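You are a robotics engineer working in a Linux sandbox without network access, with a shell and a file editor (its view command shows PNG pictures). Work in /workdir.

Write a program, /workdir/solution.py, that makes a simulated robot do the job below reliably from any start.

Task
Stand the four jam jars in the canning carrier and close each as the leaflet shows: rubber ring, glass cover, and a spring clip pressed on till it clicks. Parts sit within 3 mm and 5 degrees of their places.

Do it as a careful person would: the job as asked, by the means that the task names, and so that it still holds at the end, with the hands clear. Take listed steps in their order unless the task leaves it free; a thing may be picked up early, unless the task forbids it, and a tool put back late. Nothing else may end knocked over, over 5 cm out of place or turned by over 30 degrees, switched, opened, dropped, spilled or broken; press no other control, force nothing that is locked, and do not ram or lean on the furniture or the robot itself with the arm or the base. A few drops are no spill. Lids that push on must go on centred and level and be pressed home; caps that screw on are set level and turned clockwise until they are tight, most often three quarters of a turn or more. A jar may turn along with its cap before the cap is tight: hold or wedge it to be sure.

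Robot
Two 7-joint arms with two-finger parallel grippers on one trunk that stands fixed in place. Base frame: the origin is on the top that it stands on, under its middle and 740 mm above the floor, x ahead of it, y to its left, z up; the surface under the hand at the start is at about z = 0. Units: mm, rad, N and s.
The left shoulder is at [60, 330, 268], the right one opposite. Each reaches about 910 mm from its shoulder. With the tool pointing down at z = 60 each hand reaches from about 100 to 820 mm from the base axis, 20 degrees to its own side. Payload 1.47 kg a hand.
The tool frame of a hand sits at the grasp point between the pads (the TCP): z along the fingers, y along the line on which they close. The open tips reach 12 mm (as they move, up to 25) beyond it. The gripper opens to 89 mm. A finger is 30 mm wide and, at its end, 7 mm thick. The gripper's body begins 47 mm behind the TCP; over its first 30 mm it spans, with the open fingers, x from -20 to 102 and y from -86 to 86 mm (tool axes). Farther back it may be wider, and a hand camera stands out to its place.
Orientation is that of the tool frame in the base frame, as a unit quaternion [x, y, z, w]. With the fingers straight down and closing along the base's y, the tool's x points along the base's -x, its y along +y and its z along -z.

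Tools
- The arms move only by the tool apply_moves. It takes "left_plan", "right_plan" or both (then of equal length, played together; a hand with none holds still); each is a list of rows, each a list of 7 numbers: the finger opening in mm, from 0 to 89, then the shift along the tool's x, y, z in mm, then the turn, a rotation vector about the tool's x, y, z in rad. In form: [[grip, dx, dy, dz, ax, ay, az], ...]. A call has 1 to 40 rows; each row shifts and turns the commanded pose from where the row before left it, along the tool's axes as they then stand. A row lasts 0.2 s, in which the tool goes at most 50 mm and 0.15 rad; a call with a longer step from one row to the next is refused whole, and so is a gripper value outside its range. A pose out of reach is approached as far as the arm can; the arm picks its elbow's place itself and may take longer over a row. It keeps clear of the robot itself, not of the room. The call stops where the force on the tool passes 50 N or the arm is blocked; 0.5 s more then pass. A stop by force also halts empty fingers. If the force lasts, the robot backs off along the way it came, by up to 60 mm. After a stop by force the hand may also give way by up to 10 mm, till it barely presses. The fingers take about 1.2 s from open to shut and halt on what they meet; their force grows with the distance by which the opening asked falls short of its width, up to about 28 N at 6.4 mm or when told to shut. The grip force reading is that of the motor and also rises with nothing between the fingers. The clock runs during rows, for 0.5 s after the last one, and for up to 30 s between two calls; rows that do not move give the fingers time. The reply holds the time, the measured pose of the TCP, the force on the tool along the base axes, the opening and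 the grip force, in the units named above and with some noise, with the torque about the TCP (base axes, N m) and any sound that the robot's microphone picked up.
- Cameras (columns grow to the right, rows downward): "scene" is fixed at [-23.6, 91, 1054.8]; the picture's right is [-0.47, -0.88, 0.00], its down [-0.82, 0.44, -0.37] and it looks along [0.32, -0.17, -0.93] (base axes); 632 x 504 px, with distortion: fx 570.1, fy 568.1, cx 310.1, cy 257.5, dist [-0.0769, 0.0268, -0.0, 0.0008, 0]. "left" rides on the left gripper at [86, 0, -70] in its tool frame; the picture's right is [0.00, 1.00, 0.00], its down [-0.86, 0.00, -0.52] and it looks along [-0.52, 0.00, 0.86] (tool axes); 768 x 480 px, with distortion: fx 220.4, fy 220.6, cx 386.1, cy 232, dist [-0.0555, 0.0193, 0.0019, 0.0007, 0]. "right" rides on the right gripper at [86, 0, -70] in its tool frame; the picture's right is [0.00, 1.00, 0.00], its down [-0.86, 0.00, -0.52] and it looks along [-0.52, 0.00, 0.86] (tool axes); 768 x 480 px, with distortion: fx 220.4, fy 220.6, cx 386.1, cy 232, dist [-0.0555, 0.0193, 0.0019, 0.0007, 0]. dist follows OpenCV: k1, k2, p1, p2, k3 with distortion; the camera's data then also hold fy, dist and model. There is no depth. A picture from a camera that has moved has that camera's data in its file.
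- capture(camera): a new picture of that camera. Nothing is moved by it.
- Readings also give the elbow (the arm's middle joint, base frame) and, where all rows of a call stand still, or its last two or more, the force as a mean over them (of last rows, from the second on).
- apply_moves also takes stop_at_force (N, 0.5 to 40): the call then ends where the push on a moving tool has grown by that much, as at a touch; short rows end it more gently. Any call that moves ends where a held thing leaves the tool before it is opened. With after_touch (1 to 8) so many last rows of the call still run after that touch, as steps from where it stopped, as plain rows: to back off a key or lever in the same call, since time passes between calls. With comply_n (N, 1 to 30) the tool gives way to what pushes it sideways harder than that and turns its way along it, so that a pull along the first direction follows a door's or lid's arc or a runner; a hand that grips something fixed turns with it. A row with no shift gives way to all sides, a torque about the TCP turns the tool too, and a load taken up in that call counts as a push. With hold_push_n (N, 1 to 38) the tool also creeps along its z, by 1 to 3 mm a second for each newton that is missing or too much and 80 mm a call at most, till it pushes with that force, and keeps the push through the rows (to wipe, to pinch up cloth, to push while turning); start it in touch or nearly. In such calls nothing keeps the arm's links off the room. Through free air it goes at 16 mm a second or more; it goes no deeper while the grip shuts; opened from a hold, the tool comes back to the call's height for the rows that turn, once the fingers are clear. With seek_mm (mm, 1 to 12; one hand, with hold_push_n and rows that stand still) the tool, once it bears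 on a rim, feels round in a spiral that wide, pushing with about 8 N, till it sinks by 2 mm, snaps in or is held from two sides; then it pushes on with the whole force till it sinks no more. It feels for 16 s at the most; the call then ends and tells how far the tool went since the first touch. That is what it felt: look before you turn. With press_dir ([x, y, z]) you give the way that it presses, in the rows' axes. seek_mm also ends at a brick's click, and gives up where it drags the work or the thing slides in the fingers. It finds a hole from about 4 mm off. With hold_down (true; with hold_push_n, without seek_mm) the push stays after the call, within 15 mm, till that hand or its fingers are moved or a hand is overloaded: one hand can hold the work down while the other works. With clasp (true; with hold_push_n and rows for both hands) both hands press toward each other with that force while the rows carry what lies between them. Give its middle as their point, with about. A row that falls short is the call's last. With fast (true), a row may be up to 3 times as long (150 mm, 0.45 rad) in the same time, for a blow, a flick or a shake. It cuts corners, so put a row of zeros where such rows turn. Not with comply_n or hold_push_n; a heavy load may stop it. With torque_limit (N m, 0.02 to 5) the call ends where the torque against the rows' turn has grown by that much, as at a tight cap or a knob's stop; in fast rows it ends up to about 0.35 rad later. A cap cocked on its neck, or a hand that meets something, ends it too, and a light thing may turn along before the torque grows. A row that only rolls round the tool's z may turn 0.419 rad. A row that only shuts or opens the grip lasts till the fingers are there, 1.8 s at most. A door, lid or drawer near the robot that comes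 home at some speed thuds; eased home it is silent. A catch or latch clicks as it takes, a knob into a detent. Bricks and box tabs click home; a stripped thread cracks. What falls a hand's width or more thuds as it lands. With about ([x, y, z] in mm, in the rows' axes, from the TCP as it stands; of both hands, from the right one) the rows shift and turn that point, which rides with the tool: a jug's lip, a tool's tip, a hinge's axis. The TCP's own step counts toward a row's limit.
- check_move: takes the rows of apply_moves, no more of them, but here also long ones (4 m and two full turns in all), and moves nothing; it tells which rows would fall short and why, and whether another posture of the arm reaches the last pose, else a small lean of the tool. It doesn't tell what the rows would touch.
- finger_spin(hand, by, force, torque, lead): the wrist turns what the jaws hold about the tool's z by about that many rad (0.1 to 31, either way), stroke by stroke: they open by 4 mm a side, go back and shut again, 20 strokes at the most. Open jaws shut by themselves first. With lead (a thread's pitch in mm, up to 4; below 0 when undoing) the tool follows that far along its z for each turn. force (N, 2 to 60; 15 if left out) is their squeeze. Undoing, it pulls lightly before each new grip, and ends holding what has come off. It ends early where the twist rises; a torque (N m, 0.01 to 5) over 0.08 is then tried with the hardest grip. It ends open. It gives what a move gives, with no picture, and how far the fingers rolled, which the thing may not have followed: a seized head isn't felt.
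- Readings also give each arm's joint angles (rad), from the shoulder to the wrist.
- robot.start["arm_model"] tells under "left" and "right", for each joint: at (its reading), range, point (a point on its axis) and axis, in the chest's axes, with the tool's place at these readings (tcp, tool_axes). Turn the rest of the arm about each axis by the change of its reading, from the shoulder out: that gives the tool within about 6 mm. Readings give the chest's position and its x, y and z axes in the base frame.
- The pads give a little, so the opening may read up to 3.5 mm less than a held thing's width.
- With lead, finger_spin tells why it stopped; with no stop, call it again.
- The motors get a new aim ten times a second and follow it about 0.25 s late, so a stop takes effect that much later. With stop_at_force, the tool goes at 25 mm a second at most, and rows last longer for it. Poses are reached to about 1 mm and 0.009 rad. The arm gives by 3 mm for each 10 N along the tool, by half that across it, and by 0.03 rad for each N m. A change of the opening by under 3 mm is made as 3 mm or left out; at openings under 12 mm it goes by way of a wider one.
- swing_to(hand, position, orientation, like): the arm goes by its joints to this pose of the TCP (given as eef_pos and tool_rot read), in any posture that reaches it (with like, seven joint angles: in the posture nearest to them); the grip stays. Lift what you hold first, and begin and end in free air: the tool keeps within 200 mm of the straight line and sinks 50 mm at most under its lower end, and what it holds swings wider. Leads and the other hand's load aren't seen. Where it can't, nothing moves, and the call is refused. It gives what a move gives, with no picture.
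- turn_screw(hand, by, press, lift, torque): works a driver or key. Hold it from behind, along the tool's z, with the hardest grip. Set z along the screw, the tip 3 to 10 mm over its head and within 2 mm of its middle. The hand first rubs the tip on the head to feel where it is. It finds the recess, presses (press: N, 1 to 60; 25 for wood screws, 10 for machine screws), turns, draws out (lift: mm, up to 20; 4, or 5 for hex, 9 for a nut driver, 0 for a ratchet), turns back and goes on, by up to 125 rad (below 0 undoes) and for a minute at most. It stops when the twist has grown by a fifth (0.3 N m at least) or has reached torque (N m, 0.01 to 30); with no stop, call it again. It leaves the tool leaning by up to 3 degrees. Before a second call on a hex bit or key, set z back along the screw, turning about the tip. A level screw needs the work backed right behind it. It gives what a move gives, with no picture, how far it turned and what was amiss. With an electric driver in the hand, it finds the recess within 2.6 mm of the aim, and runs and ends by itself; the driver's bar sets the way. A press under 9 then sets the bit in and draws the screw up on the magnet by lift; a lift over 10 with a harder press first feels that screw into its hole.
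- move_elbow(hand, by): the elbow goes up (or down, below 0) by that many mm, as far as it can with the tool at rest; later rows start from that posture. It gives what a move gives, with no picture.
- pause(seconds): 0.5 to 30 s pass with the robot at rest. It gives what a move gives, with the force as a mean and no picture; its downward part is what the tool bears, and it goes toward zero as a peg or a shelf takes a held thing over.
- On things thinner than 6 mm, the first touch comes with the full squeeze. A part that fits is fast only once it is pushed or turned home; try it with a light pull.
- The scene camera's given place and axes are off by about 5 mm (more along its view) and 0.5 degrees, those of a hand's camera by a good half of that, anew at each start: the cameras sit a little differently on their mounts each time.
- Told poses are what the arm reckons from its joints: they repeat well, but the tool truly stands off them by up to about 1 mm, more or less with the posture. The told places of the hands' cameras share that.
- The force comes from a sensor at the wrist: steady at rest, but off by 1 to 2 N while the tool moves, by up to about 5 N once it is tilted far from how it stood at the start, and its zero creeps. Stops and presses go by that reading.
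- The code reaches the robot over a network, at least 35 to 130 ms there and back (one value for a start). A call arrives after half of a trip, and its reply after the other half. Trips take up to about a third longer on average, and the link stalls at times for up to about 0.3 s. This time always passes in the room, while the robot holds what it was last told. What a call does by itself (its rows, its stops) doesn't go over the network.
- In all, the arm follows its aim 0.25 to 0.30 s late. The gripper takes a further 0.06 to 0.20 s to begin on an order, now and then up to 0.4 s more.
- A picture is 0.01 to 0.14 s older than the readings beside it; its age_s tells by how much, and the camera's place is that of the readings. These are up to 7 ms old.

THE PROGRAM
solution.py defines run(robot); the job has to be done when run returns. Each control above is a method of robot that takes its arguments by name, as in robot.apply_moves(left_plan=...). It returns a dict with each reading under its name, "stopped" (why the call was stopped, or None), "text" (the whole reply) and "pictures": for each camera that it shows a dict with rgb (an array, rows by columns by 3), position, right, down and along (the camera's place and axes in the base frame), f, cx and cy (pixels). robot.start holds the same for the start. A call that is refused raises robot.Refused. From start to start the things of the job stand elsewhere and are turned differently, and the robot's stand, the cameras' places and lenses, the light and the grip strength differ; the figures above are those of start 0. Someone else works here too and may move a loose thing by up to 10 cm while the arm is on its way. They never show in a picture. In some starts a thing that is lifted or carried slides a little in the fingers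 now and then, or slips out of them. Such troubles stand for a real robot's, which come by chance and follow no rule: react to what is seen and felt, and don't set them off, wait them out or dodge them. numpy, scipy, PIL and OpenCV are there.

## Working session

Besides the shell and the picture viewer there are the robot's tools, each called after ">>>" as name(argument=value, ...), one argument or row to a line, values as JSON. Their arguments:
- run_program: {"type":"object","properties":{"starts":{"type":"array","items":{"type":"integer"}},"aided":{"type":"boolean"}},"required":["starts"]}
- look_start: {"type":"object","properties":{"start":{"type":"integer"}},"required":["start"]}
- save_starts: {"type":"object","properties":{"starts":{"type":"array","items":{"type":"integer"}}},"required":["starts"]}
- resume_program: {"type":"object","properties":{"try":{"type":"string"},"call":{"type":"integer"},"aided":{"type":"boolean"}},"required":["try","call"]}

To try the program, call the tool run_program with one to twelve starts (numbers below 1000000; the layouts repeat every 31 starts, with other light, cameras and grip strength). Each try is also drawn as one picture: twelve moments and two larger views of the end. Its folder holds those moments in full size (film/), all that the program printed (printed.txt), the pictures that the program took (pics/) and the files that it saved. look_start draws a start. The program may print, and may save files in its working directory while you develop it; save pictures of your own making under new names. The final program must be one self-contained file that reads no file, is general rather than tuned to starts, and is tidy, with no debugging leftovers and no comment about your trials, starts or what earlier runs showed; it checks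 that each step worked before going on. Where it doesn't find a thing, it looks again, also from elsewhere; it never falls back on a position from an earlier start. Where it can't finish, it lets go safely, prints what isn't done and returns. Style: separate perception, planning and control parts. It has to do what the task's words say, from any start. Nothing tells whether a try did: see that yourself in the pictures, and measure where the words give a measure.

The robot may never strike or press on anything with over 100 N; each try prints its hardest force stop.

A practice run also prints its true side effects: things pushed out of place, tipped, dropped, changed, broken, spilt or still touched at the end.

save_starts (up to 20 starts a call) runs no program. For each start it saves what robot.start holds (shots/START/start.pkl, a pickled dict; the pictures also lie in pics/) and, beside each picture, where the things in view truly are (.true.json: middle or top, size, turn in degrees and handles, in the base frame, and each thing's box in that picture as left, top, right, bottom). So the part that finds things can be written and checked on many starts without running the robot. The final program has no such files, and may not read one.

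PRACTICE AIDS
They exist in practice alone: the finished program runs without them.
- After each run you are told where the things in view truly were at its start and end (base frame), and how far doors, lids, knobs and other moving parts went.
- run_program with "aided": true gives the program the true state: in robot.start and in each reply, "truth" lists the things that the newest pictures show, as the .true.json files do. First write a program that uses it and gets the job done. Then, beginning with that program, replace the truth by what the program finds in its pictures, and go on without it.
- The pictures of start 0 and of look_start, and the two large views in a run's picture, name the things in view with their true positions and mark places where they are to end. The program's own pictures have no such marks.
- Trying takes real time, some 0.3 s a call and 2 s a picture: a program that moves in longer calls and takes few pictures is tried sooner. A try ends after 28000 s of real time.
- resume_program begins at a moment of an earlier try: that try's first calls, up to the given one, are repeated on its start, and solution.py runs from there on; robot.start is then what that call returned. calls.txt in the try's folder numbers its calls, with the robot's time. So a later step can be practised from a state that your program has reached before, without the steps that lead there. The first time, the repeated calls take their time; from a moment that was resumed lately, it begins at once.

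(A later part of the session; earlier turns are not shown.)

```bash
cd /workdir && cat src/f_control.py && cat dev/env.py dev/hooks.py dev/live.py dev/simplan.py
```

```text
# ======================================================================================
# Control
# ======================================================================================

NUDGES = [(0, 0), (-1.4, 0), (1.4, 0), (-0.7, 1.2), (-0.7, -1.2), (0.7, 1.2), (0.7, -1.2), (-2.8, 0), (2.8, 0)]


class Trouble(Exception):
    """A step did not go as planned; it may be tried again after a fresh look."""


class Replan(Trouble):
    """A move cannot be made as planned, but nothing on the bench has gone astray."""


class Arm:
    """The motions and readings of one arm."""

    def __init__(self, robot, hand, planner):
        self.robot, self.hand, self.planner, self.chain = robot, hand, planner, planner.chains[hand]
        self.reading = robot.start
        self.aim, self.opening = self.pose, min(self.width, 88.0)  # what arm and fingers were last told
        self.station = self.pose  # where the last swing was to go
        self.kind = self.hold = self.span = None  # what the hand holds, how, and how wide that is
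        self.clicked = False  # whether a click has been heard since the part was taken
        self.camera = HandCamera(robot.start["pictures"][hand], self.pose)

    def _read(self, name):
        return np.array(self.reading[f"{self.hand}_{name}"], float)

    @property
    def pose(self):
        return rigid(self._read("eef_pos"), Rotation.from_quat(self._read("tool_rot")))

    @property
    def posture(self):
        return self._read("joint angles")

    @property
    def width(self):
        return float(self._read("grip_width"))

    @property
    def force(self):
        return self._read("contact_force")

    def _take(self, reading):
        """Takes in the reply to a move, and tells whether the move was stopped."""
        self.reading, stop = reading, reading["stopped"] or ""
        self.clicked |= any(sound in str(reading.get("heard")) for sound in ("snap", "click"))
        if stop:
            self.aim = self.pose
        if self.kind and ("left the tool" in stop or self.width < self.span - 6.5):
            name, self.kind, self.hold = self.kind.name, None, None
            raise Trouble(f"a {name} slipped out of the fingers")
        return bool(stop)

    def _play(self, rows, **options):
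        return any(self._take(self.robot.apply_moves(**{f"{self.hand}_plan": rows[first:first + 40]}, **options))
                   for first in range(0, len(rows), 40))

    def glide(self, goal, step=25.0, touch=None):
        """Goes straight to the goal, or until the push grows by touch; tells whether it was stopped."""
        way = inv(self.aim) @ goal
        turn = Rotation.from_matrix(way[:3, :3]).as_rotvec()
        count = int(max(np.linalg.norm(way[:3, 3]) / step, np.linalg.norm(turn) / 0.1)) + 1
        rows = [[self.opening, *Rotation.from_rotvec(-turn * row / count).apply(way[:3, 3] / count).tolist(),
                 *(turn / count).tolist()] for row in range(count)]
        self.aim = goal
        return self._play(rows, **({"stop_at_force": touch} if touch else {}))

    def feel_down(self, goal):
        """Goes down to the goal; tells whether it met something, as it has if it stops twice at the same height."""
        last = np.inf
        while self.glide(goal, 5, touch=4):
            if self.pose[2, 3] > last - 1:
                return True
            last = self.pose[2, 3]
        return False

    def descend(self, goal):
        """Goes down to a goal that should be in free air."""
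        if self.feel_down(goal) and self.pose[2, 3] > goal[2, 3] + 2.5:
            raise Trouble("the hand met something on its way down")
        if np.linalg.norm(self.pose[:3, 3] - goal[:3, 3]) > 4.5:
            self.aim = self.pose
            self.planner.shun(self.hand, self.station)
            raise Replan("the arm fell short of its goal")

    def set_down(self, goal, beyond):
        """Lowers a part bit by bit until it stands, or to a little beyond the goal; gives how far over the goal it is."""
        rest, load, height = self.force[2], 0, self.aim[2, 3] - goal[2, 3]
        while load < 2.5 and self.pose[2, 3] > goal[2, 3] - beyond and height > -beyond - 4:
            height -= 1.5 if load < 0.8 else 0.7
            if self.glide(shift(z=height) @ goal):
                raise Trouble("the hand met something on its way down")
            load = self.force[2] - rest
        return self.pose[2, 3] - goal[2, 3]

    def put_down_here(self):
        """As a last resort, lowers what is held on to whatever lies under it."""
        with contextlib.suppress(Trouble):
            if self.kind:
                self.feel_down(shift(z=-self.aim[2, 3]) @ self.aim)

    def feel_home(self, goal):
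        """Puts the held part on its place, and tries a little to each side until it is home; tells whether it is."""
        kind = self.kind
        for x, y in NUDGES:
            nudged = shift(*goal[:3, 0] * [x, x, 0] + goal[:3, 1] * [y, y, 0]) @ goal
            self.glide(shift(z=kind.rim + 3) @ nudged)
            if self.set_down(nudged, beyond=0 if kind is RING else 3) < kind.home and (kind is not CLIP or self.press()):
                return True
            self.glide(shift(z=kind.rim + 3) @ nudged)
        return False

    def press(self):
        """Pushes straight down, bit by bit, as hard as it may; then eases off, and tells whether a click was heard."""
        start, spot, rest = self.aim, self.pose[:2, 3], self.force[2] - 2.5
        while not self.clicked and start[2, 3] - self.aim[2, 3] < 36 and self.force[2] - rest < 46:
            drift = self.pose[:2, 3] - spot
            if self.glide(shift(*-0.5 * drift, -2 if self.force[2] - rest < 40 else -0.7) @ self.aim):
                break
        self.glide(shift(z=self.pose[2, 3] - start[2, 3]) @ start, step=3)
        return self.clicked

    def rise(self, height):
        self.glide(shift(z=height) @ self.aim, step=15)

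    def fingers(self, opening):
        self.opening = float(opening)
        self._play([[self.opening, 0, 0, 0, 0, 0, 0]] * 2)

    def grasp(self, kind, grip, hold):
        """Shuts the fingers; tells whether they hold something as wide as the part."""
        self.fingers(max(0, grip.width - 12))
        if abs(self.width - grip.width) < 3.5:
            self.kind, self.hold, self.span, self.clicked = kind, hold, self.width, False
        return self.kind is not None

    def release(self, opening, rise):
        self.kind = self.hold = None
        self.fingers(opening)
        self.rise(rise)

    def _swing(self, pose, posture, splits=2):
        """One swing; one that the arm turns down is tried in halves."""
        try:
            reading = self.robot.swing_to(hand=self.hand, position=pose[:3, 3].tolist(), like=posture.tolist(),
                                          orientation=Rotation.from_matrix(pose[:3, :3]).as_quat().tolist())
        except self.robot.Refused as refusal:
            if not splits:
                raise Replan(f"the arm refused a swing ({refusal})") from refusal
            halfway = (self.posture + posture) / 2
            self._swing(self.chain.forward(halfway[None])[0][0], halfway, splits - 1)
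            self._swing(pose, posture, splits - 1)
        else:
            self.aim = pose
            if self._take(reading):
                raise Trouble("the arm was stopped in a swing")

    def travel(self, pose, posture):
        """Swings to a pose along a free way."""
        self.station = pose
        route = self.planner.route(self.hand, self.posture, posture, self.width, self.kind, self.hold)
        try:
            if route is None:
                raise Replan("there is no free way for the arm")
            stations = np.vstack([np.linspace(a, b, int(np.abs(b - a)[:4].max() / 1.1) + 2)[1:]
                                  for a, b in zip(route, route[1:])])
            for tool, station in zip([*self.chain.forward(stations)[0][:-1], pose], stations):
                self._swing(tool, station)
        except Trouble:
            self.planner.shun(self.hand, pose)
            raise
        self.fingers(self.opening)  # a moment for the arm to come to rest

    def look_from(self, poses):
        """The view from one of the poses, or None if the hand can get to none of them."""
        viewpoint = self.planner.viewpoint(self.hand, poses, self.width)
        if viewpoint is None:
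            return None
        try:
            self.travel(*viewpoint)
        except Trouble:
            return None
        return self.look()

    def look_around(self, spot, height, turns):
        """Views of a spot from near by."""
        views = (self.look_from(self.planner.vantages(self.hand, spot, height, turn)) for turn in turns)
        return [view for view in views if view]

    def look(self):
        picture = self.robot.capture(camera=self.hand)["pictures"][self.hand]
        return View(picture, self.camera, self.planner.robot_balls(self.hand, self.posture, self.pose, self.width))

import os,glob,time,sys
os.chdir('/tmp'); sys.path[:0]=['/workdir/dev','/workdir']
from vw import grid,zoom
from data import *
exec(''.join(open(f).read() for f in sorted(glob.glob('/workdir/src/[a-z]*_*.py'))))
exec(open('/workdir/dev/hooks.py').read())
DEBUG=False
np.set_printoptions(precision=2,suppress=True,linewidth=170)
class Run:
    def __init__(s,run):
        s.name=run; s.R=recs(run); s.start=start(run); s.w=World(); s.p=Planner(s.start,s.w)
        for h in HANDS: s.p.rest(h,s.p.parking[h][1])
        s.cam={h:HandCamera(pic(f'/workdir/runs/{run}/pics/000_{h}.png'),s.tool(s.start,h)) for h in HANDS}
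        f=f'/workdir/runs/{run}/cal.pkl'
        if os.path.exists(f):
            for h,c in pickle.load(open(f,'rb')).items(): s.cam[h].correction=c
    def tool(s,st,h): return rigid(st[h+'_eef_pos'],Rotation.from_quat(st[h+'_tool_rot']))
    def view(s,r):
        h=r['cam']; st=r['state']; p=pic(r); v=View(p,s.cam[h],s.p.robot_balls(h,np.array(st[h+'_joint angles']),s.tool(st,h),st[h+'_grip_width'])); v.rec=r; v.bgr=p['rgb'][...,::-1].copy(); return v
    def views(s,tag,h=None): return [s.view(r) for r in s.R if r['tag'].startswith(tag) and h in (None,r['cam'])]
    def truth(s,tag='survey'):
        d={}
        for r in s.R:
            if r['tag'].startswith(tag):
                for t in r['truth'] or []: d[(t['name'],tuple(t['centre']))]=t
        return [t for t in map(from_truth,d.values()) if t]
def runs(pat): return [os.path.basename(r) for r in sorted(glob.glob('/workdir/runs/'+pat))]
def overlay(v,outline,pose,f=3,half=60,col=(0,255,0)):
    g=Gauge(v,outline,pose,0.0001); P=v.project(carry(pose,g.inner)); c=v.project(carry(pose,outline[:,:3])).mean(0).round()
    im=zoom(cv2.getRectSubPix(v.bgr,(2*half+1,2*half+1),tuple(map(float,c))),f)
    for p in ((P-c+half+0.5)*f-0.5): cv2.circle(im,(int(p[0]*16),int(p[1]*16)),10,col,-1,cv2.LINE_AA,4)
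    return im
def old(r,n):
    a,b=n.split('/'); L=pickle.load(open(f'/workdir/runs/{a}_start0/{b}.pkl','rb')); h=list(L['pictures'])[0]; p=L['pictures'][h]
    tool=told_pose(p)@inv(r.cam[h].mount); v=View(p,r.cam[h],placed_balls(tool,hand_balls(L.get(h+'_grip_width',60)))); v.bgr=p['rgb'][...,::-1].copy(); v.truth=L.get('truth'); return v

# ---- development hooks ----
import os, pickle, time, sys, json, builtins, traceback
_log=open('log.txt','w'); _t0=time.time(); _REC=[]; TRUTH={}
def log(*a):
    _log.write(' '.join(str(np.round(x,2).tolist()) if isinstance(x,(np.ndarray,float,np.floating)) else str(x) for x in a)+'\n'); _log.flush()
class Spy:
    "records the calls and keeps the truth"
    def __init__(s,r): s.r=r; s.start=r.start; s.Refused=r.Refused; s.n=0; s.state=r.start; s.tag=''; s.truth=r.start.get('truth')
    def __getattr__(s,name):
        f=getattr(s.r,name)
        def g(**k):
            s.n+=1
            try: L=f(**k)
            except s.Refused as e: log(s.n,name,'REFUSED',e,k); raise
            if name=='capture':
                s.truth=L.get('truth'); _REC.append(dict(n=s.n,cam=k['camera'],tag=s.tag,truth=s.truth,state={a:b for a,b in s.state.items() if a not in('pictures','arm_model','truth','text')}))
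                pickle.dump(_REC,open('rec.pkl','wb')); log(s.n,'capture',k['camera'],s.tag)
            elif 't' in L:
                s.state=L; h=k.get('hand') or ('left' if 'left_plan' in k else 'right')
                x=''
                if name=='swing_to': x=f"dq {np.abs(np.array(L[h+'_joint angles'])-k['like']).max():.2f} q {L[h+'_joint angles']}"
                log(s.n,name[:5],h[0],L[h+'_eef_pos'],'F',L[h+'_contact_force'],'w',L[h+'_grip_width'],L[h+'_gripper_force'],'t',L['t'],round(time.time()-_t0),x,('STOP '+L['stopped'][:120]) if L['stopped'] else '',L.get('heard',''))
            return L
        return g
def from_truth(t):
    x,y,z=t['centre']; n=t['name']; a=t['yaw']; z0=t['foot_top_z'][0]
    if 'carrier' in n: return Thing(CARRIER,shift(x,y)@spin(a))
    if 'jar' in n: return Thing(JAR,shift(x,y,z0))
    if 'cover' in n: return Thing(COVER,shift(x,y,z0))
    if 'sealing' in n: return Thing(RING,shift(x,y,z0)@spin(a+90)@shift(4))
    if 'clip' in n: return Thing(LYING_CLIP,shift(x,y,0)@spin(a+90)@shift(18.5))
class HullRoom:
    def __init__(s,things,m=200):
        pts=np.array([t.pose[:2,3] for t in things]+[(60,330),(60,-330),(-200,330),(-200,-330)],np.float32)
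        from scipy.spatial import ConvexHull
        s.m=m; s.eq=ConvexHull(pts).equations; s.rings=np.array([t.pose[:2,3] for t in things if t.kind is RING])
    def gaps(s,b): return s.m-(b[...,:2]@s.eq[:,:2].T+s.eq[:,2]).max(-1)-b[...,3]
    def bare_around(s,p): return np.minimum(40-(p@s.eq[:,:2].T+s.eq[:,2]).max(-1), np.abs(p[:,None]-s.rings).max(-1).min(1)-42)
def start_number(): return int(os.getcwd().split('start')[-1])
def shots_truth(i):
    out={}
    for c in ('scene','left','right'):
        for t in json.load(open(f'/workdir/shots/{i%31}/pics/000_{c}.true.json'))['things']: out[(t['name'],tuple(t['centre']))]=t
    return list(out.values())
def note(*a): pass
_run=run; SPY=None; _NOTES=[]; _KN=('JAR','RING','COVER','CLIP','LYING_CLIP','CARRIER','UPTURNED_COVER','UPTURNED_CLIP'); _QUIET=[0]
def _near(kind,pose):
    T=[t for t in SPY.truth or [] if {'ring':'sealing'}.get(kind.name,kind.name) in t['name']]
    return min(T,key=lambda t:np.linalg.norm(np.array(t['centre'])-_centre(kind,pose)),default=None)
def _centre(kind,pose): return carry(pose,[{JAR:(0,0,37.5),RING:(-4,0,1.5),COVER:(0,0,6),UPTURNED_COVER:(0,0,6),LYING_CLIP:(-18.5,0,7),CLIP:(0,0,18.5),UPTURNED_CLIP:(0,0,18.5),CARRIER:(0,0,32.5)}[kind]])[0]
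_fit=fit
def fit(views,outline,guess,leeway):
    pose,score=_fit(views,outline,guess,leeway)
    ks=[k for k in OUTLINES if OUTLINES[k] is outline or SEATED_OUTLINES[k] is outline]
    if ks and not _QUIET[0] and views:
        kind=ks[0]; what='see ' if not leeway[2] else 'tip ' if any(leeway[3:5]) else 'wide' if leeway[2]>3 else 'hand'; d=inv(guess)@pose; t=_near(kind,pose)
        e='' if t is None else 'err %s'%np.round(_centre(kind,pose)-t['centre'],1).tolist()+(' yaw %.0f'%wrap(heading(pose)-t['yaw'],90) if kind.turns!=ANY_TURN else '')+(' tilt %s'%t['tilt'] if t['tilt'] else '')
        log('   ',what,kind.name,'s',score,'d',d[:3,3].round(1),Rotation.from_matrix(d[:3,:3]).as_rotvec(degrees=True).round(1)[1:],e)
        _NOTES.append(dict(what=what,kind=[k for k in _KN if globals()[k] is kind][0],seated=outline is not OUTLINES[kind],rec=len(_REC)-1,guess=guess,pose=pose,score=score,nv=len(views),leeway=leeway,truth=t)); pickle.dump(_NOTES,open('notes.pkl','wb'))
    return pose,score
def _wrap(cls,name):
    def deco(f):
        old=getattr(cls,name); setattr(cls,name,lambda *a,**k:f(old,*a,**k))
    return deco
@_wrap(Job,'find_loose_parts')
def _(old,job,views):
    _QUIET[0]=1; r=old(job,views); _QUIET[0]=0; w=job.world
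    log('STOCK',r,[(t.kind.name+'S'*(t.kind is CLIP)+'U'*(t.kind is UPTURNED_CLIP),*t.middle.round().astype(int).tolist(),int(t.pose[2,3]),round(heading(t.pose))) for t in w.loose],'carrier',w.carrier.pose[:2,3],heading(w.carrier.pose),'leaflet',getattr(w.room,'foot',np.eye(4))[:2,3])
    pickle.dump({h:x.camera.correction for h,x in job.arms.items()},open('cal.pkl','wb')); SPY.tag='work'; return r
@_wrap(Job,'next_move')
def _(old,job,*a):
    t=time.process_time(); m=old(job,*a)
    log('MOVE',m.hand,m.pick.target.kind.name+'U'*(m.pick.target.kind in(UPTURNED_CLIP,UPTURNED_COVER)),m.pick.pose[:3,3].round(),'->','seat' if m.place.target.stack is not None else 'spot',m.place.pose[:3,3].round(),'tilt',round(180-lean(m.grip.hold)),'w',m.grip.width,'cost',m.cost,'cpu',time.process_time()-t)
    return m
@_wrap(Planner,'next_move')
def _(old,p,*a):
    m=old(p,*a)
    if not m: log('NOMOVE',[(t.kind.name,t.middle.round().tolist()) for t in a[0]])
    return m
@_wrap(Job,'examine')
def _(old,job,arm,part,*a):
    k=lambda:[n for n in _KN if globals()[n] is part.kind][0]; was=k(),part.middle.round(); q=_QUIET[0]; _QUIET[0]=0; r=old(job,arm,part,*a); _QUIET[0]=q
    log('EXAM',*was,'->',*((k(),part.middle.round(),'z',part.pose[2,3],'lean',lean(part.pose)) if r else ['nothing'])); return r
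@_wrap(Trouble,'__init__')
def _(old,e,*a): old(e,*a); log('TROUBLE',*a or ['moved'])
@_wrap(Job,'inspect')
def _(old,job,arm,place):
    n=len(place.stack); want=place.pose; old(job,arm,place); r=True
    if len(place.stack)>n: p=place.stack[-1].pose; log('PLACED',place.kind.name,(inv(want)@p)[:2,3],wrap(heading(p)-heading(want)))
    else: log('ASKEW' if r else 'ABSENT',place.kind.name)
    return r
@_wrap(Arm,'glide')
def _(old,a,goal,*b,**k):
    r=old(a,goal,*b,**k)
    if not r: log('      aim',(a.pose[:3,3]-goal[:3,3]).round(1),np.degrees(np.linalg.norm(Rotation.from_matrix((inv(goal)@a.pose)[:3,:3]).as_rotvec())))
    return r
@_wrap(Arm,'set_down')
def _(old,a,*b,**k):
    r=old(a,*b,**k); log('HIGH',a.kind.name,r); return r
@_wrap(Arm,'press')
def _(old,a):
    n=len(SPY.forces); r=old(a); log('PRESS',a.clicked,'max',max(SPY.forces[n:])); return r
@_wrap(Arm,'_take')
def _(old,a,r):
    SPY.forces.append(r[a.hand+'_contact_force'][2]); return old(a,r)
def run(robot):
    global SPY
    SPY=Spy(robot); SPY.tag='survey'; SPY.forces=[]; pickle.dump({k:v for k,v in robot.start.items() if k!='pictures'},open('start.pkl','wb'))
    try: _run(SPY)
    except Exception: log(traceback.format_exc()); print(traceback.format_exc()[-600:])
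    log('END cpu',time.process_time())
"offline planning of whole jobs on the true layouts"
exec(open('/workdir/dev/env.py').read())
from truth import truth
def setup(i):
    s=pickle.load(open(f'/workdir/shots/{i}/start.pkl','rb'))
    T=[from_truth(t) for t in truth(i)]; w=World(); p=Planner(s,w)
    w.rack=[Thing(RACK,t.pose@shift(z=-15)) for t in T if t.kind is RING]; w.carrier=[t for t in T if t.kind is CARRIER][0]; w.loose=[t for t in T if t.kind is not CARRIER]
    w.room=HullRoom(T); w.on_bench+=[t.middle for t in T]
    for h in HANDS: p.rest(h,p.parking[h][1])
    return s,w,p
if __name__=='__main__':
  for i in map(int,sys.argv[1:]):
    s,w,p=setup(i); t0=time.process_time(); out=[]
    cur={h:p.parking[h][1] for h in HANDS}
    for lev,kind in enumerate(STEPS):
        if kind is RING: p.choose_tab_turn()
        for it in range(14):
            if not w.missing(kind): break
            things,seats=w.work_for(kind); m=p.next_move(things,seats)
            if m is None:
                out.append(f'{kind.name}:FAIL'+str([t.pose[:2,3].round().tolist() for t in things])); w.loose=[t for t in w.loose if t not in things]
                [st.append(w.seat(st,kind)) for st in w.stacks if len(st)==lev]; break
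            h=p.working=m.hand; o=other(h)
            r0=p.route(o,cur[o],p.parking[o][1],60); cur[o]=p.parking[o][1]
            r1=p.route(h,cur[h],m.pick.posture,m.grip.opening)
            r2=p.route(h,m.pick.posture,m.place.posture,m.grip.width,m.pick.target.kind,m.grip.hold); w.loose.remove(m.pick.target); cur[h]=m.place.posture
            st=m.place.target.stack; (w.loose if st is None else st).append(Thing(m.place.target.kind,m.place.pose,stack=st))
            tilt=round(180-lean(m.grip.hold)); lee=min(p.leeway(h,np.array([v.posture,p.chains[h].solve((shift(z=-v.target.kind.hover)@v.hover)[None],v.posture[None])[0][0]])).min() for v in (m.pick,m.place))
            if lee<32 or any(r is None for r in (r0,r1,r2)) or m.cost>16 or (st is None and tilt<50):
                out.append(kind.name[:2]+h[0].upper()+(str(tilt) if tilt else '')+('>' if st is None else '')+('w%d'%m.grip.width if m.grip.width<11 else '')+''.join('!' if r is None else '' for r in (r0,r1,r2))+('(lee%d)'%lee if lee<32 else '')+('c%d'%m.cost if m.cost>16 else ''))
    print(i,' '.join(out),round(time.process_time()-t0),flush=True)
```

```bash
cd /workdir && cat src/a_geometry.py src/b_body.py src/d1_views.py
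```

```text
"""Stand four jam jars in the canning carrier and close each with ring, cover and clip.

The file has five parts: geometry, the robot's body, perception, planning and control.
Lengths are in mm; angles are in degrees, except for those of the joints.
"""
import contextlib
import copy
import functools
import heapq
import itertools
from dataclasses import dataclass, field, replace

import cv2
import numpy as np
from scipy import ndimage
from scipy.optimize import least_squares
from scipy.spatial import ConvexHull, cKDTree
from scipy.spatial.transform import Rotation

# ======================================================================================
# Geometry: poses are 4 x 4 matrices; a part's frame lies in the middle of its underside
# ======================================================================================

inv = np.linalg.inv


def shift(x=0.0, y=0.0, z=0.0):
    pose = np.eye(4)
    pose[:3, 3] = x, y, z
    return pose


def _turn(degrees, i, j):
    c, s = np.cos(np.radians(degrees)), np.sin(np.radians(degrees))
    pose = np.eye(4)
    pose[i, i], pose[i, j], pose[j, i], pose[j, j] = c, -s, s, c
    return pose


def roll(degrees):
    return _turn(degrees, 1, 2)


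def pitch(degrees):
    return _turn(degrees, 2, 0)


def spin(degrees):
    return _turn(degrees, 0, 1)


def rigid(position, rotation):
    pose = shift(*position)
    pose[:3, :3] = rotation.as_matrix()
    return pose


def carry(pose, points):
    """Points given in the frame of a pose, or of each of several, in the outer frame."""
    return np.asarray(points, float) @ np.swapaxes(pose[..., :3, :3], -1, -2) + pose[..., None, :3, 3]


def heading(pose):
    return np.degrees(np.arctan2(pose[1, 0], pose[0, 0]))


def lean(pose):
    return np.degrees(np.arccos(np.clip(pose[..., 2, 2], -1, 1)))


def wrap(degrees, period=360):
    return (degrees + period / 2) % period - period / 2


def apart(a, b):
    """Distance between two poses as seen from above."""
    return float(np.hypot(*(a[:2, 3] - b[:2, 3])))


def misfit(a, b):
    """How far two upright poses are apart, and by how much their headings differ."""
    return apart(a, b), abs(wrap(heading(a) - heading(b)))


def circle(radius, z, count=72):
    angles = np.linspace(0, 2 * np.pi, count, endpoint=False)
    return np.c_[radius * np.cos(angles), radius * np.sin(angles), np.full(count, z)]


def along(corners, spacing=1.5):
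    """Points spread along a line through the corners, and the line's direction at each."""
    corners = np.array(corners, float)
    points, directions = [], []
    for a, b in zip(corners, corners[1:]):
        count = max(1, round(np.linalg.norm(b - a) / spacing))
        points += [a + (b - a) * (index + 0.5) / count for index in range(count)]
        directions += [(b - a) / np.linalg.norm(b - a)] * count
    return np.array(points), np.array(directions)


def balls_at(centres, radius):
    return np.c_[centres, np.full(len(centres), radius)]


def placed_balls(poses, balls):
    balls = np.asarray(balls, float)
    centres = carry(poses, balls[:, :3])
    return np.concatenate([centres, np.broadcast_to(balls[:, 3:], centres.shape[:-1] + (1,))], -1)


def ball_gaps(balls, others):
    """For each set of balls, its least distance from the other balls."""
    a, b = balls.astype(np.float32), np.swapaxes(others, -1, -2).astype(np.float32)
    squares = ((a[..., :3] ** 2).sum(-1, keepdims=True) + (b[..., :3, :] ** 2).sum(-2, keepdims=True)
               - 2 * a[..., :3] @ b[..., :3, :])
    return (np.sqrt(np.maximum(squares, 0)) - a[..., 3:] - b[..., 3:, :]).min((1, 2))


DOWNWARD = roll(180)  # fingers straight down, camera on the side of +x


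# ======================================================================================
# The robot's body: kinematics and shape
# ======================================================================================

HANDS = ("left", "right")
FINGER_HALF_WIDTH = 15
WRIST_BEHIND = 247
# The camera pole between the arms, as balls (x, y, z, radius): clamp, plate and rod.
POLE = np.array([(x, y, 22, 22) for x, y, _ in circle(29, 0, 10)] + [(0, 0, 55, 40), (-85, 0, 95, 35)]
                + [(x, y, 89, 14) for x in range(-58, 63, 20) for y in (-12, 12)]
                + [(-5 - 0.22 * min(z - 100, 650), 0, z, 26) for z in range(110, 1000, 30)], float)


def other(hand):
    return HANDS[1 - HANDS.index(hand)]


def tip_reach(opening):
    """How far the fingertips stand beyond the TCP; they swing forward as they shut."""
    return np.sqrt(55 ** 2 - (opening / 2 - 8.9) ** 2) - 29.8


def hand_balls(opening):
    """Balls (x, y, z, radius) in the tool's frame that fill fingers, gripper and camera."""
    finger = [(12, 3.5, 3.5, 3.5), (11, 4.5, 11, 4.5), (10, 5.5, 21, 5.5), (8, 8, 34, 8),
              (3, 16, 48, 13), (0, 25, 62, 16), (0, 27, 78, 17)]
    balls = [(x, side * (opening / 2 + out), tip_reach(opening) - back, radius)
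             for side in (-1, 1) for half, out, back, radius in finger for x in sorted({-half, 0, half})]
    body = [(0, -25, -78, 30), (0, 25, -78, 30), (0, -18, -115, 38), (0, 18, -115, 38), (0, 0, -160, 44),
            (0, 0, -200, 48), (0, 0, -245, 52), (-40, 0, -85, 18)]
    camera = [(94, -10, -74, 15), (94, 10, -74, 15), (77, -10, -84, 15), (77, 10, -84, 15), (55, 0, -105, 20)]
    return np.array(balls + body + camera)


class Chain:
    """Kinematics of one arm; every method works on many postures at once."""

    def __init__(self, start, hand):
        model, chest = start["arm_model"][hand], np.array(start["chest position"])
        self.rest, self.limits = np.array(model["at"]), np.array(model["range"])
        self.points = np.array(model["point"]) + chest
        self.axes = np.array(model["axis"]) / np.linalg.norm(model["axis"], axis=1)[:, None]
        self.tool = rigid(model["tcp"] + chest, Rotation.from_matrix(np.transpose(model["tool_axes"])))
        self.shoulder = self.points[0]
        self.sense = np.sign(self.axes[0, 2])

    def forward(self, postures):
        """The tool's poses, and a point on each joint's axis and the axis itself."""
        pose = np.tile(np.eye(4), (len(postures), 1, 1))
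        points, axes = [], []
        for joint, (point, axis) in enumerate(zip(self.points, self.axes)):
            points.append(pose[:, :3, :3] @ point + pose[:, :3, 3])
            axes.append(pose[:, :3, :3] @ axis)
            step = np.tile(np.eye(4), (len(postures), 1, 1))
            step[:, :3, :3] = Rotation.from_rotvec(np.outer(postures[:, joint] - self.rest[joint], axis)).as_matrix()
            step[:, :3, 3] = point - step[:, :3, :3] @ point
            pose = pose @ step
        return pose @ self.tool, np.stack(points, 1), np.stack(axes, 1)

    def seeds(self, poses):
        """Elbow-up postures that point at the poses."""
        wrist = poses[:, :2, 3] - WRIST_BEHIND * poses[:, :2, 2] - self.shoulder[:2]
        postures = np.tile([0, 0.2, 0, 2.0, 0, np.pi - 2.2, 0], (len(poses), 1))
        postures[:, 0] = self.sense * np.arctan2(wrist[:, 1], wrist[:, 0])
        rest = np.swapaxes(self.forward(postures)[0], 1, 2) @ poses
        postures[:, 6] = self.sense * np.arctan2(rest[:, 1, 0] - rest[:, 0, 1], rest[:, 0, 0] + rest[:, 1, 1])
        return postures

    def solve(self, poses, seeds=None):
        """Postures near the seeds that reach the poses, and which of them do so well inside the limits."""
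        postures = self.seeds(poses) if seeds is None else seeds.copy()
        mobility = np.array([1, 1, 0.1, 1, 0.6, 1, 1])
        searching = np.arange(len(poses))
        for _ in range(40):
            tool, points, axes = self.forward(postures[searching])
            goal = poses[searching]
            twist = Rotation.from_matrix(goal[:, :3, :3] @ np.swapaxes(tool[:, :3, :3], 1, 2)).as_rotvec()
            error = np.c_[goal[:, :3, 3] - tool[:, :3, 3], 200 * twist]
            jacobian = np.concatenate([np.cross(axes, tool[:, None, :3, 3] - points), 200 * axes], 2)
            weighted = jacobian * mobility[:, None]
            damped = np.swapaxes(jacobian, 1, 2) @ weighted + 25 * np.eye(6)
            step = (weighted @ np.linalg.solve(damped, error[..., None]))[..., 0]
            postures[searching] += step * 0.4 / np.maximum(np.abs(step).max(1, keepdims=True), 0.4)
            postures[:, 3] = np.clip(postures[:, 3], 0.65, self.limits[3, 1] - 0.07)
            searching = searching[np.abs(error).max(1) > 0.2]
            if not len(searching):
                break
        postures = (postures + np.pi) % (2 * np.pi) - np.pi
        good = ((postures > self.limits[:, 0] + 0.06) & (postures < self.limits[:, 1] - 0.06)).all(1)
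        good[searching] = False
        return postures, good

    def link_balls(self, points, axes):
        """Balls that fill the upper arm and the forearm, whose motors sit to one side of the joints."""
        shoulder, bend, elbow, wrist = (points[:, joint] for joint in (0, 2, 3, 4))
        aside = axes * self.sense
        upper, fore = bend - shoulder, wrist - elbow
        centres = ([shoulder + t * upper + out * aside[:, 1] for t, out in ((0, 72), (0.3, 76), (0.45, 15), (0.65, 0))]
                   + [(shoulder + 0.7 * upper + elbow) / 2, elbow, elbow - 58 * aside[:, 3]]
                   + [wrist - back * aside[:, 4] for back in (0, 60, 120, 180)]
                   + [elbow + 0.25 * fore - 55 * aside[:, 3], wrist - 220 * aside[:, 4] - 15 * aside[:, 3]]
                   + [wrist - back * aside[:, 4] - 45 * aside[:, 5] for back in (0, 70)])
        return np.concatenate([np.stack(centres, 1), np.full((len(points), len(centres), 1), 57)], 2)

    def column_balls(self):
        """Balls that fill the column under the shoulder."""
        x, y, top = self.shoulder
        return np.array([[x, y, z, 54] for z in np.arange(20, top - 40, 20)] + [[x, y, 0, 66], [x, y, top, 62]])


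# ======================================================================================
# Perception
# ======================================================================================

def told_pose(picture):
    axes = np.transpose([picture["right"], picture["down"], picture["along"]])
    return rigid(picture["position"], Rotation.from_matrix(axes))


def blur(image, sigma):
    return cv2.GaussianBlur(image, (0, 0), sigma)


def lookup(image, pixels):
    """An image's values at pixels given as an array of (column, row)."""
    flat = np.asarray(pixels, np.float32).reshape(-1, 2)
    padded = np.resize(flat, (len(flat) // 1024 + 1, 1024, 2))
    values = cv2.remap(image, padded, None, cv2.INTER_LINEAR, borderMode=cv2.BORDER_REPLICATE)
    return values.reshape(-1, *image.shape[2:])[:len(flat)].reshape(np.shape(pixels)[:-1] + image.shape[2:])


class HandCamera:
    """A hand's camera: its lens, where it is told to sit, and the correction found for that."""
    COARSE = 3

    def __init__(self, picture, tool):
        self.mount = inv(tool) @ told_pose(picture)
        self.correction = np.eye(4)
        self.bench_colour = None
        self.focus = np.array([picture["f"], picture.get("fy", picture["f"])])
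        self.middle = np.array([picture["cx"], picture["cy"]])
        self.distortion = np.array(picture.get("dist", np.zeros(5)), float)
        self.size = np.array(picture["rgb"].shape[1::-1])
        pixels = np.stack(np.meshgrid(*(np.arange(0.0, side, self.COARSE) for side in self.size)), -1)
        self.coarse_rays = self.rays(pixels.reshape(-1, 2)).reshape(*pixels.shape[:2], 3).astype(np.float32)

    def rays(self, pixels):
        flat = cv2.undistortPoints(((pixels - self.middle) / self.focus)[:, None], np.eye(3), self.distortion)[:, 0]
        rays = np.c_[flat, np.ones(len(flat))]
        return rays / np.linalg.norm(rays, axis=1, keepdims=True)

    def pixels(self, points):
        """Where points given in the camera's frame appear."""
        x, y = np.moveaxis(np.clip(points[..., :2] / np.maximum(points[..., 2:], 1), -3, 3), -1, 0)
        k1, k2, p1, p2, k3 = self.distortion
        r2 = x * x + y * y
        scale = 1 + r2 * (k1 + r2 * (k2 + r2 * k3))
        bent = np.stack([x * scale + 2 * p1 * x * y + p2 * (r2 + 2 * x * x),
                         y * scale + 2 * p2 * x * y + p1 * (r2 + 2 * y * y)], -1)
        return bent * self.focus + self.middle


class View:
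    """A picture, with the balls of the robot that stand in its way."""

    def __init__(self, picture, camera, in_the_way):
        self.camera, self.told = camera, told_pose(picture)
        self.log = np.log(picture["rgb"].astype(np.float32) + 6)
        self.brightness = self.log.mean(2)
        self.free_depth = self._depth_of(in_the_way)

    def _depth_of(self, balls):
        centres, radii = carry(inv(self.pose), balls[:, :3]).astype(np.float32), (1.1 * balls[:, 3] + 1).astype(np.float32)
        depth = np.full(self.camera.coarse_rays.shape[:2], 1e4, np.float32)
        for centre, radius in zip(centres, radii):
            if centre @ centre > 45 ** 2:
                along = self.camera.coarse_rays @ centre
                np.minimum(depth, along, out=depth, where=(along > 0) & (centre @ centre - along ** 2 < radius ** 2))
        return depth

    def past(self, balls):
        """The same view with these balls in its way as well."""
        view = copy.copy(self)
        view.free_depth = np.minimum(self.free_depth, self._depth_of(balls))
        return view

    @property
    def pose(self):
        return self.told @ self.camera.correction

    @property
    def tool(self):
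        return self.told @ inv(self.camera.mount)

    def project(self, points):
        pose = self.pose
        return self.camera.pixels((points - pose[:3, 3]) @ pose[:3, :3])

    def sees(self, points):
        pixels = self.project(points)
        inside = ((pixels > 3) & (pixels < self.camera.size - 4)).all(-1)
        return inside & (np.linalg.norm(points - self.pose[:3, 3], axis=-1)
                         < lookup(self.free_depth, pixels / self.camera.COARSE))


# ---- the carrier, whose pattern of holes also serves to calibrate the hands' cameras

HOLES = np.vstack([circle(94.5 * (0.16 * ring - 0.04 - 0.02 * (ring == 6)), 5.8, 6 * ring) for ring in range(1, 7)])


def dot_image(view):
    return blur(view.brightness, 3) - blur(view.brightness, 1.3)


def dots(view):
    """The middles of small dark spots."""
    image = dot_image(view)
    rows, columns = np.nonzero(((image == cv2.dilate(image, np.ones((5, 5)))) & (image > 0.04))[1:-1, 1:-1])
    rows, columns = rows + 1, columns + 1
    peak = image[rows, columns]

    def offset(before, after):
        return 0.5 * (before - after) / (before + after - 2 * peak - 1e-9)

    return np.c_[columns + offset(image[rows, columns - 1], image[rows, columns + 1]),
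                 rows + offset(image[rows - 1, columns], image[rows + 1, columns])]


def open_holes(view, carrier):
    """Those holes of the carrier that no pocket's wall hides."""
    holes, eye = carry(carrier, HOLES), carry(inv(carrier), view.pose[None, :3, 3])[0]
    rises = np.linspace(0, POCKET_RIM - 5, 8)[:, None, None] / (eye[2] - HOLES[:, 2:])
    sight = (HOLES + rises * (eye - HOLES))[..., None, :2]
    from_wall = np.abs(np.linalg.norm(sight - POCKETS, axis=-1) - POCKET_RADIUS)
    return HOLES[(from_wall > 5).all((0, 2)) & view.sees(holes)]


def search_carrier(view, guess, reach, turns):
    """The pose near the guess at which most holes fall on dark spots."""
    side = np.arange(-100.0 - reach, 101 + reach)
    points = np.stack(np.broadcast_arrays(side[None], side[:, None], HOLES[0, 2]), -1) + guess[:3, 3]
    spots = np.zeros(view.brightness.shape, np.float32)
    spots[tuple(np.round(dots(view)).astype(int).T[::-1])] = 1
    evidence = np.minimum(lookup(blur(spots, 1.5), view.project(points)), 0.05)
    best, count = (-1, None), 2 * reach + 1
    for turn in heading(guess) + np.asarray(turns):
        corners = np.round(carry(spin(turn), HOLES)[:, :2]).astype(int) + 100
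        votes = sum(evidence[y:y + count, x:x + count] for x, y in corners)
        y, x = np.unravel_index(votes.argmax(), votes.shape)
        if votes[y, x] > best[0]:
            best = votes[y, x], shift(x - reach, y - reach) @ shift(*guess[:3, 3]) @ spin(turn)
    return best[1]


def match_holes(view, carrier, gate):
    """Holes of the carrier, and the dark spots in the picture that they go with."""
    holes, spots = open_holes(view, carrier), dots(view)
    distances, nearest = cKDTree(spots).query(view.project(carry(carrier, holes)))
    return holes[distances < gate], spots[nearest[distances < gate]]


def calibrate(views, guess):
    """Corrects the place of the camera that took the views; gives the carrier's pose, or None."""
    found = [search_carrier(view, guess, 22, range(60)) for view in views]
    counts = [len(match_holes(view, pose, 2.2)[0]) for view, pose in zip(views, found)]
    start = found[int(np.argmax(counts))]
    usable = [(view, pose @ spin(60 * round((heading(start) - heading(pose)) / 60)))
              for view, pose, count in zip(views, found, counts)
              if count > 18 and abs(wrap(heading(pose) - heading(start), 60)) < 4]
    if len(usable) < 2:
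        return None
    views, matches = [view for view, _ in usable], [match_holes(view, pose, 2.2) for view, pose in usable]

    def apply(values):
        views[0].camera.correction = rigid(values[:3], Rotation.from_rotvec(values[3:6], degrees=True))
        return start @ shift(*values[6:8]) @ spin(values[8])

    def errors(values):
        carrier = apply(values)
        misses = [(view.project(carry(carrier, holes)) - spots).ravel() for view, (holes, spots) in zip(views, matches)]
        return np.concatenate(misses + [values[:6] * [0.1, 0.1, 0.1, 1, 1, 1]])

    def share_found(values):
        carrier = apply(values)
        return min(len(match_holes(view, carrier, 1.2)[0]) / (len(open_holes(view, carrier)) + 1) for view in views)

    values = np.zeros(9)
    for gate in (1.5, 1.0, 1.0):
        values = least_squares(errors, values, loss="soft_l1", f_scale=0.4).x
        # The holes repeat every 60 degrees, but the pockets that hide some of them do not.
        values = max((values + np.r_[np.zeros(8), turn] for turn in (0, 60, -60)), key=share_found)
        matches = [match_holes(view, apply(values), gate) for view in views]
    return apply(values) if share_found(values) > 0.45 else None
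```

```bash
cd /workdir && cat src/d3_outline.py src/d4_room.py; cat ov lg; ls runs | tail -20; ls dev
```

```text
# ---- measuring a part from near by: its outline is moved until it lies on the picture's edges

ORANGE, LIGHT_ORANGE, GREEN, GREY = (1, -1, 0), (1.3, -0.9, 0), (-1, 1, 0), (-0.6, 0, 1)
BRIGHT, DARK, ANY_COLOUR = (0.3, 0.4, 0.3), (-0.3, -0.4, -0.3), (0, 0, 0)


def edge(points, normals, colour, drop=0.0, line=False):
    """Rows of an outline: point, outward normal, colour of the inside, drop and inset.

    Where a wall faces the camera, its edge is seen at its foot, which lies lower by drop.
    A line has the colour on itself instead of on one side.
    """
    normals = np.broadcast_to(normals, np.shape(points))
    return np.c_[points, normals, np.tile([*colour, drop, not line], (len(points), 1))]


def round_edge(radius, z, colour, drop=0.0, sense=1):
    return edge(circle(radius, z), sense * circle(1, 0), colour, drop)


def straight_edges(corners, colour, spacing=1.5, up=(0, 0, 1), **more):
    """Edges along the corners, with the part on their left as seen from above."""
    points, directions = along(corners, spacing)
    return edge(points, np.cross(directions, up), colour, **more)


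def ring_outline(inner_colour, inner_drop):
    outer = round_edge(27.3, 3, ORANGE, drop=3)
    tab = straight_edges([(-27.5, 4.75, 3), (-35.5, 4.75, 3), (-35.5, -4.75, 3), (-27.5, -4.75, 3)], ORANGE, drop=3)
    return np.vstack([outer[outer[:, 0] > -26.6], round_edge(21.2, 3, inner_colour, inner_drop, sense=-1), tab, tab])


def lying_clip_outline():
    corners = carry(CLIP_LAID @ shift(7), CLIP_PROFILE)
    return np.vstack([straight_edges(way, GREY, line=True) for way in (corners, corners[::-1])])


def clip_outline(pose):
    shoulder = [(7, 13, 27.3), (7, 29.5, 27.3), (-7, 29.5, 27.3), (-7, 13, 27.3)]
    foot = [(7, 30.5, 0), (-7, 30.5, 0)]
    leg, _ = along([(7, 29.2, 6), (7, 29.2, 26)])
    half = np.vstack([straight_edges(shoulder, ANY_COLOUR), straight_edges(foot, ANY_COLOUR),
                      straight_edges([(7, -8, 36.6), (7, 8, 36.6)], ANY_COLOUR),
                      edge(leg, (0, 1, 0), ANY_COLOUR), edge(leg * [-1, 1, 1], (0, 1, 0), ANY_COLOUR)])
    return np.vstack([edge(carry(side, half[:, :3]), half[:, 3:6] @ side[:3, :3].T, ANY_COLOUR)
                      for side in (pose, pose @ spin(180))])


def carrier_outline():
    holes = [edge(hole + circle(2.2, 0, 4), circle(1, 0, 4), DARK) for hole in HOLES]
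    rims = [edge(circle(POCKET_RADIUS, POCKET_RIM) + (x, y, 0), sense * circle(1, 0), BRIGHT, line=True)
            for x, y in POCKETS for sense in (1, -1)]
    return np.vstack(holes + rims + [round_edge(97.5, 5.8, GREY, drop=5.8)])


JAR_TOP = np.vstack([round_edge(18, 74.7, ANY_COLOUR, drop=4.7, sense=-1), round_edge(20.6, 74.3, ANY_COLOUR, drop=5.5),
                     round_edge(27, 68.2, ANY_COLOUR, drop=2)])
OUTLINES = {
    CARRIER: carrier_outline(),
    JAR: np.vstack([JAR_TOP, round_edge(27, 68.2, ANY_COLOUR, drop=65.5)]),
    RING: ring_outline(ORANGE, 3),
    COVER: np.vstack([round_edge(27.5, 11.1, GREEN), round_edge(27.5, 11.1, GREEN, drop=11)]),
    LYING_CLIP: lying_clip_outline(),
    CLIP: clip_outline(np.eye(4)),
    UPTURNED_CLIP: clip_outline(shift(z=0.6) @ CLIP_UPTURNED),
}
OUTLINES[UPTURNED_COVER] = OUTLINES[COVER]
# In the carrier, a pocket hides the foot of a jar, the jar's dark neck stands in the ring, and the ring shows through the cover.
SEATED_OUTLINES = {**OUTLINES, JAR: JAR_TOP, RING: ring_outline(LIGHT_ORANGE, -2.5),
                   COVER: round_edge(26.5, 12.8, (-0.6, 1.2, -0.3))}


def nudges(steps):
    """Small poses from rows of three shifts and three turns."""
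    poses = np.tile(np.eye(4), (len(steps), 1, 1))
    poses[:, :3, :3] = Rotation.from_rotvec(steps[:, 3:], degrees=True).as_matrix()
    poses[:, :3, 3] = steps[:, :3]
    return poses


def lattice(counts):
    return np.stack(np.meshgrid(*(np.arange(-count, count + 1) for count in counts)), -1).reshape(-1, len(counts))


class Gauge:
    """Tells how well an outline near a pose lies on the edges of a view, seen at a given width."""

    def __init__(self, view, outline, pose, width):
        eye = carry(inv(pose), view.pose[None, :3, 3])[0]
        points, normals = outline[:, :3].copy(), outline[:, 3:6]
        points[:, 2] -= outline[:, 9] * (((eye - points) * normals).sum(1) > 0)
        inner, outer = points - width * outline[:, 10:] * normals, points + width * (2 - outline[:, 10:]) * normals
        seen = view.sees(carry(pose, inner)) & view.sees(carry(pose, outer))
        self.view, self.share_seen, self.is_line = view, seen.mean(), outline[seen, 10] == 0
        self.inner, self.outer, self.colours = inner[seen], outer[seen], outline[seen, 6:9].astype(np.float32)
        self.image = blur(view.log, max(0.6, 0.5 * width * view.camera.focus[0] / np.linalg.norm(eye)))

    def contrasts(self, poses, colour_blind=False):
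        inner, outer = (lookup(self.image, self.view.project(carry(poses, spots))) for spots in (self.inner, self.outer))
        step = inner - outer
        coloured = self.colours.any(1) & (self.is_line | (not colour_blind))
        contrast = np.where(coloured, (step * self.colours).sum(-1), 0.6 * np.linalg.norm(step, axis=-1))
        return contrast / (np.abs(contrast) + 0.3)


def fit(views, outline, guess, leeway):
    """The pose near the guess that suits the views best, and how well it does, from 0 to 1.

    The leeway is given for the three shifts and the three turns, in the axes of the guess.
    """
    leeway = np.array(leeway, float)
    scale = np.repeat([1, np.degrees(1 / np.hypot(*outline[:, :2].T).mean())], 3)

    def judge_near(step, width, colour_blind=False):
        gauges = [Gauge(view, outline, guess @ nudges(step[None])[0], width) for view in views]
        gauges = [gauge for gauge in gauges if gauge.share_seen > 0.15]

        def judge(steps):
            contrasts = [gauge.contrasts(guess @ nudges(steps), colour_blind) for gauge in gauges]
            strain = ((steps / np.maximum(leeway, 1e-6)) ** 2).sum(1)
            return (np.hstack(contrasts).mean(1) if gauges else 0) - 0.02 * strain
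        return judge

    def climb(step, judge, strides):
        for stride in strides:
            for _ in range(8):
                steps = np.clip(step + lattice((leeway > 0).astype(int)) * stride * scale, -leeway, leeway)
                scores = judge(steps)
                if scores.max() <= scores[len(steps) // 2]:
                    break
                step = steps[scores.argmax()]
        return step, scores.max()

    def summit(step):
        step, _ = climb(step, judge_near(step, 1.6), [0.8])
        return climb(step, judge_near(step, 0.9), [0.5, 0.25])

    starts = [np.zeros(6)]
    if leeway[:3].max() > 3:
        steps = np.clip(lattice(np.ceil(leeway / scale / 2.5).astype(int)) * 2.5 * scale, -leeway, leeway)
        scores = judge_near(starts[0], 2.5)(steps)
        for _ in range(2):
            starts.append(steps[scores.argmax()])
            scores[np.abs((steps - starts[-1]) / scale).max(1) < 3] = -1
    step, score = max(map(summit, starts), key=lambda found: found[1])
    # Colours tell which edge is meant; where exactly it lies is told better by its whole contrast.
    step, _ = climb(step, judge_near(step, 0.6, colour_blind=True), [0.1])
    return guess @ nudges(step[None])[0], float(score)



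# ---- the room: what the arms have to keep away from besides the parts

class Fence:
    """Until the room has been seen, the arms keep to about the width that they take up at rest."""

    def __init__(self, resting_balls):
        y, radius = resting_balls[:, 1], resting_balls[:, 3]
        self.left, self.right = max(492, (y + radius).max() + 40), min(-492, (y - radius).min() - 40)

    def gaps(self, balls):
        return np.minimum(self.left - balls[..., 1], balls[..., 1] - self.right) - balls[..., 3]


class Backdrop:
    """The leaflet that leans at the back of the bench, and the wall behind it."""
    LEAN, HALF_WIDTH, TOP, WALL = np.radians(28.5), 210, 265, 262

    def __init__(self, foot):
        self.foot = foot  # the middle of the leaflet's lower edge, with x toward the wall

    def gaps(self, balls):
        x, y, z = np.moveaxis(carry(inv(self.foot), balls[..., :3]), -1, 0)
        before = z * np.sin(self.LEAN) - x * np.cos(self.LEAN)
        leaflet = np.max([before, np.abs(y) - self.HALF_WIDTH, z - self.TOP], 0)
        return np.minimum(leaflet, self.WALL - x) - balls[..., 3]


def keypoints(view):
    """The camera's place, and the ray and the description of each striking spot in the view."""
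    image = np.clip(128 + 150 * (view.brightness - blur(view.brightness, 12)), 0, 255).astype(np.uint8)
    open_view = cv2.resize((view.free_depth > 5000).astype(np.uint8), image.shape[::-1])
    spots, looks = cv2.SIFT_create(1200, contrastThreshold=0.03).detectAndCompute(image, open_view)
    rays = view.camera.rays(np.array([spot.pt for spot in spots])) @ view.pose[:3, :3].T
    return view.pose[:3, 3], rays, looks / np.linalg.norm(looks, axis=1, keepdims=True)


def stereo_points(views):
    """Points in space at which two views show the same spot."""
    points = []
    for (eye, rays, looks), (eye_2, rays_2, looks_2) in itertools.combinations(map(keypoints, views), 2):
        unlike = 1 - looks @ looks_2.T
        partner, least = unlike.argmin(1), np.sort(unlike, 1)[:, :2]
        sure = (least[:, 0] < 0.8 * least[:, 1]) & (unlike.argmin(0)[partner] == np.arange(len(partner)))
        rays, rays_2, base = rays[sure], rays_2[partner[sure]], eye_2 - eye
        across = np.cross(rays, rays_2)
        sine = np.linalg.norm(across, axis=1) + 1e-6
        depth = (np.cross(base, rays_2) * across).sum(1) / sine ** 2
        meet = (sine > 0.14) & (depth > 100) & (depth < 1000) & (np.abs(across @ base) < 10 * sine)
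        points.append((eye + depth[:, None] * rays)[meet])
    return np.vstack(points)


def find_backdrop(views):
    """Finds the leaflet as the leaning plane that holds the most points; None if there is none."""
    points = stereo_points(views)
    points = points[(points[:, 2] > 25) & (points[:, 2] < Backdrop.TOP)]
    best = np.zeros((0, 3)), 0
    for turn in range(-180, 180):
        local = carry(spin(-turn), points)
        local[:, 0] -= local[:, 2] * np.tan(Backdrop.LEAN)
        crowd = ndimage.gaussian_filter1d(np.histogram(local[:, 0], np.arange(0, 1200))[0].astype(float), 6)
        on_plane = local[np.abs(local[:, 0] - crowd.argmax()) < 8]
        if len(on_plane) > len(best[0]):
            best = on_plane, turn
    on_plane, turn = best
    if len(on_plane) < 40:
        return None
    foot = spin(turn) @ shift(np.median(on_plane[:, 0]), np.percentile(on_plane[:, 1], [3, 97]).mean())
    upward, half = np.array([np.sin(Backdrop.LEAN), 0, np.cos(Backdrop.LEAN)]), np.array([0, Backdrop.HALF_WIDTH, 0])
    border = straight_edges([half + 200 * upward, half, -half, 200 * upward - half], ANY_COLOUR, 10,
                            np.cross(upward, (0, 1, 0)))
    return Backdrop(fit(views, border, foot, (24, 60, 0, 0, 0, 4))[0])
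#!/usr/bin/env python3
"ov pattern : one line a run"
import sys,glob,re
for f in sorted(glob.glob('/workdir/runs/'+sys.argv[1]+'/log.txt'),key=lambda f:(f.split('_start')[0],int(f.split('start')[1].split('/')[0]))):
    out=[]; t=''
    for n,l in enumerate(open(f),1):
        w=l.split()
        if not w: continue
        m=re.search(r' t ([0-9.]+) ([0-9]+)',l); t=m.groups() if m else t
        if w[0]=='MOVE':
            tilt=w[w.index('tilt')+1]; out.append('| '+w[2][:2]+'U'*(w[2][-1]=='U')+w[1][0].upper()+(tilt if tilt!='0' else '')+('>' if 'spot' in w else ''))
        elif w[0]=='HIGH' and float(w[2])>{'clip':8}.get(w[1],1): out.append('h%.1f'%float(w[2]))
        elif w[0]=='PRESS': out.append(('P' if w[1]=='True' else 'NOCLICK')+'%.0f'%float(w[3]))
        elif w[0]=='PLACED':
            x,y,a=map(float,re.findall(r'-?[0-9.]+',l)); d=(x*x+y*y)**.5
            out.append('ok'+('%.1f'%d if d>1.4 else '')+('a%.0f'%a if abs(a)>2 else ''))
        elif w[0] in('TROUBLE','NOMOVE','ASKEW','ABSENT','Traceback') or 'REFUSED' in w: out.append('<%d %s>'%(n,' '.join(w[w[0]=='TROUBLE':])[:44]))
        elif w[0]=='STOCK' and w[1]=='False': out.append('<%d short>'%n)
        elif w[0]=='EXAM': out.append('<%d ex %s>'%(n,''.join(w[1:w.index('->')+2]).replace('.0','').lower()))
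        elif w[0]=='END': out.append('END')
    print(f.split('/')[3],t,' '.join(out).replace(' ok |','').replace('| ',''))
#!/bin/bash
# lg run from to : compact log
sed -n "$2,$3p" /workdir/runs/$1/log.txt | sed -E 's/ q \[.*\]//; s/ t [0-9.]+ [0-9]+//; s/, /,/g; s/  +/ /g; s/apply/a/; s/capture (left|right) (work|survey)/cap/; s/STOP stopped in row ([0-9]+).*/STOP\1/; s/-0\.0([],])/0\1/g; s/\.0([], ])/\1/g; s/ w ([0-9.]+) [0-9.]+/ w\1/' | awk '/^ aim/{printf " %s", $0; next} {printf "\n%s", $0} END{print ""}' | cut -c1-${4:-130}
017_start34
017_start36
017_start38
018_start0
019_start0
020_start16
020_start33
020_start37
021_start33
021_start37
021_start39
021_start44
022_start31
022_start35
022_start38
022_start41
022_start42
022_start46
022_start47
022_start61
base.py
bench.py
bias.py
cal0.pkl
cal0.py
collect.py
data.py
env.py
ex1.py
ex10.py
ex11.py
ex2.py
ex3.py
ex4.py
ex5.py
ex6.py
ex7.py
ex8.py
ex9.py
geo0.py
hooks.py
kin0.py
live.py
ov.py
ov2.py
probe.py
refit.py
seated.py
show.py
simplan.py
slides.py
slips.py
spd.py
sub.py
t1.py
t_bias.py
t_cal.py
t_cov.py
t_det.py
t_fit.py
t_hand.py
t_jar.py
t_ph.py
t_ph2.py
t_present.py
t_ref.py
t_rim.py
t_see.py
t_self.py
t_self2.py
t_sign.py
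t_up.py
vw.py
why.py
```

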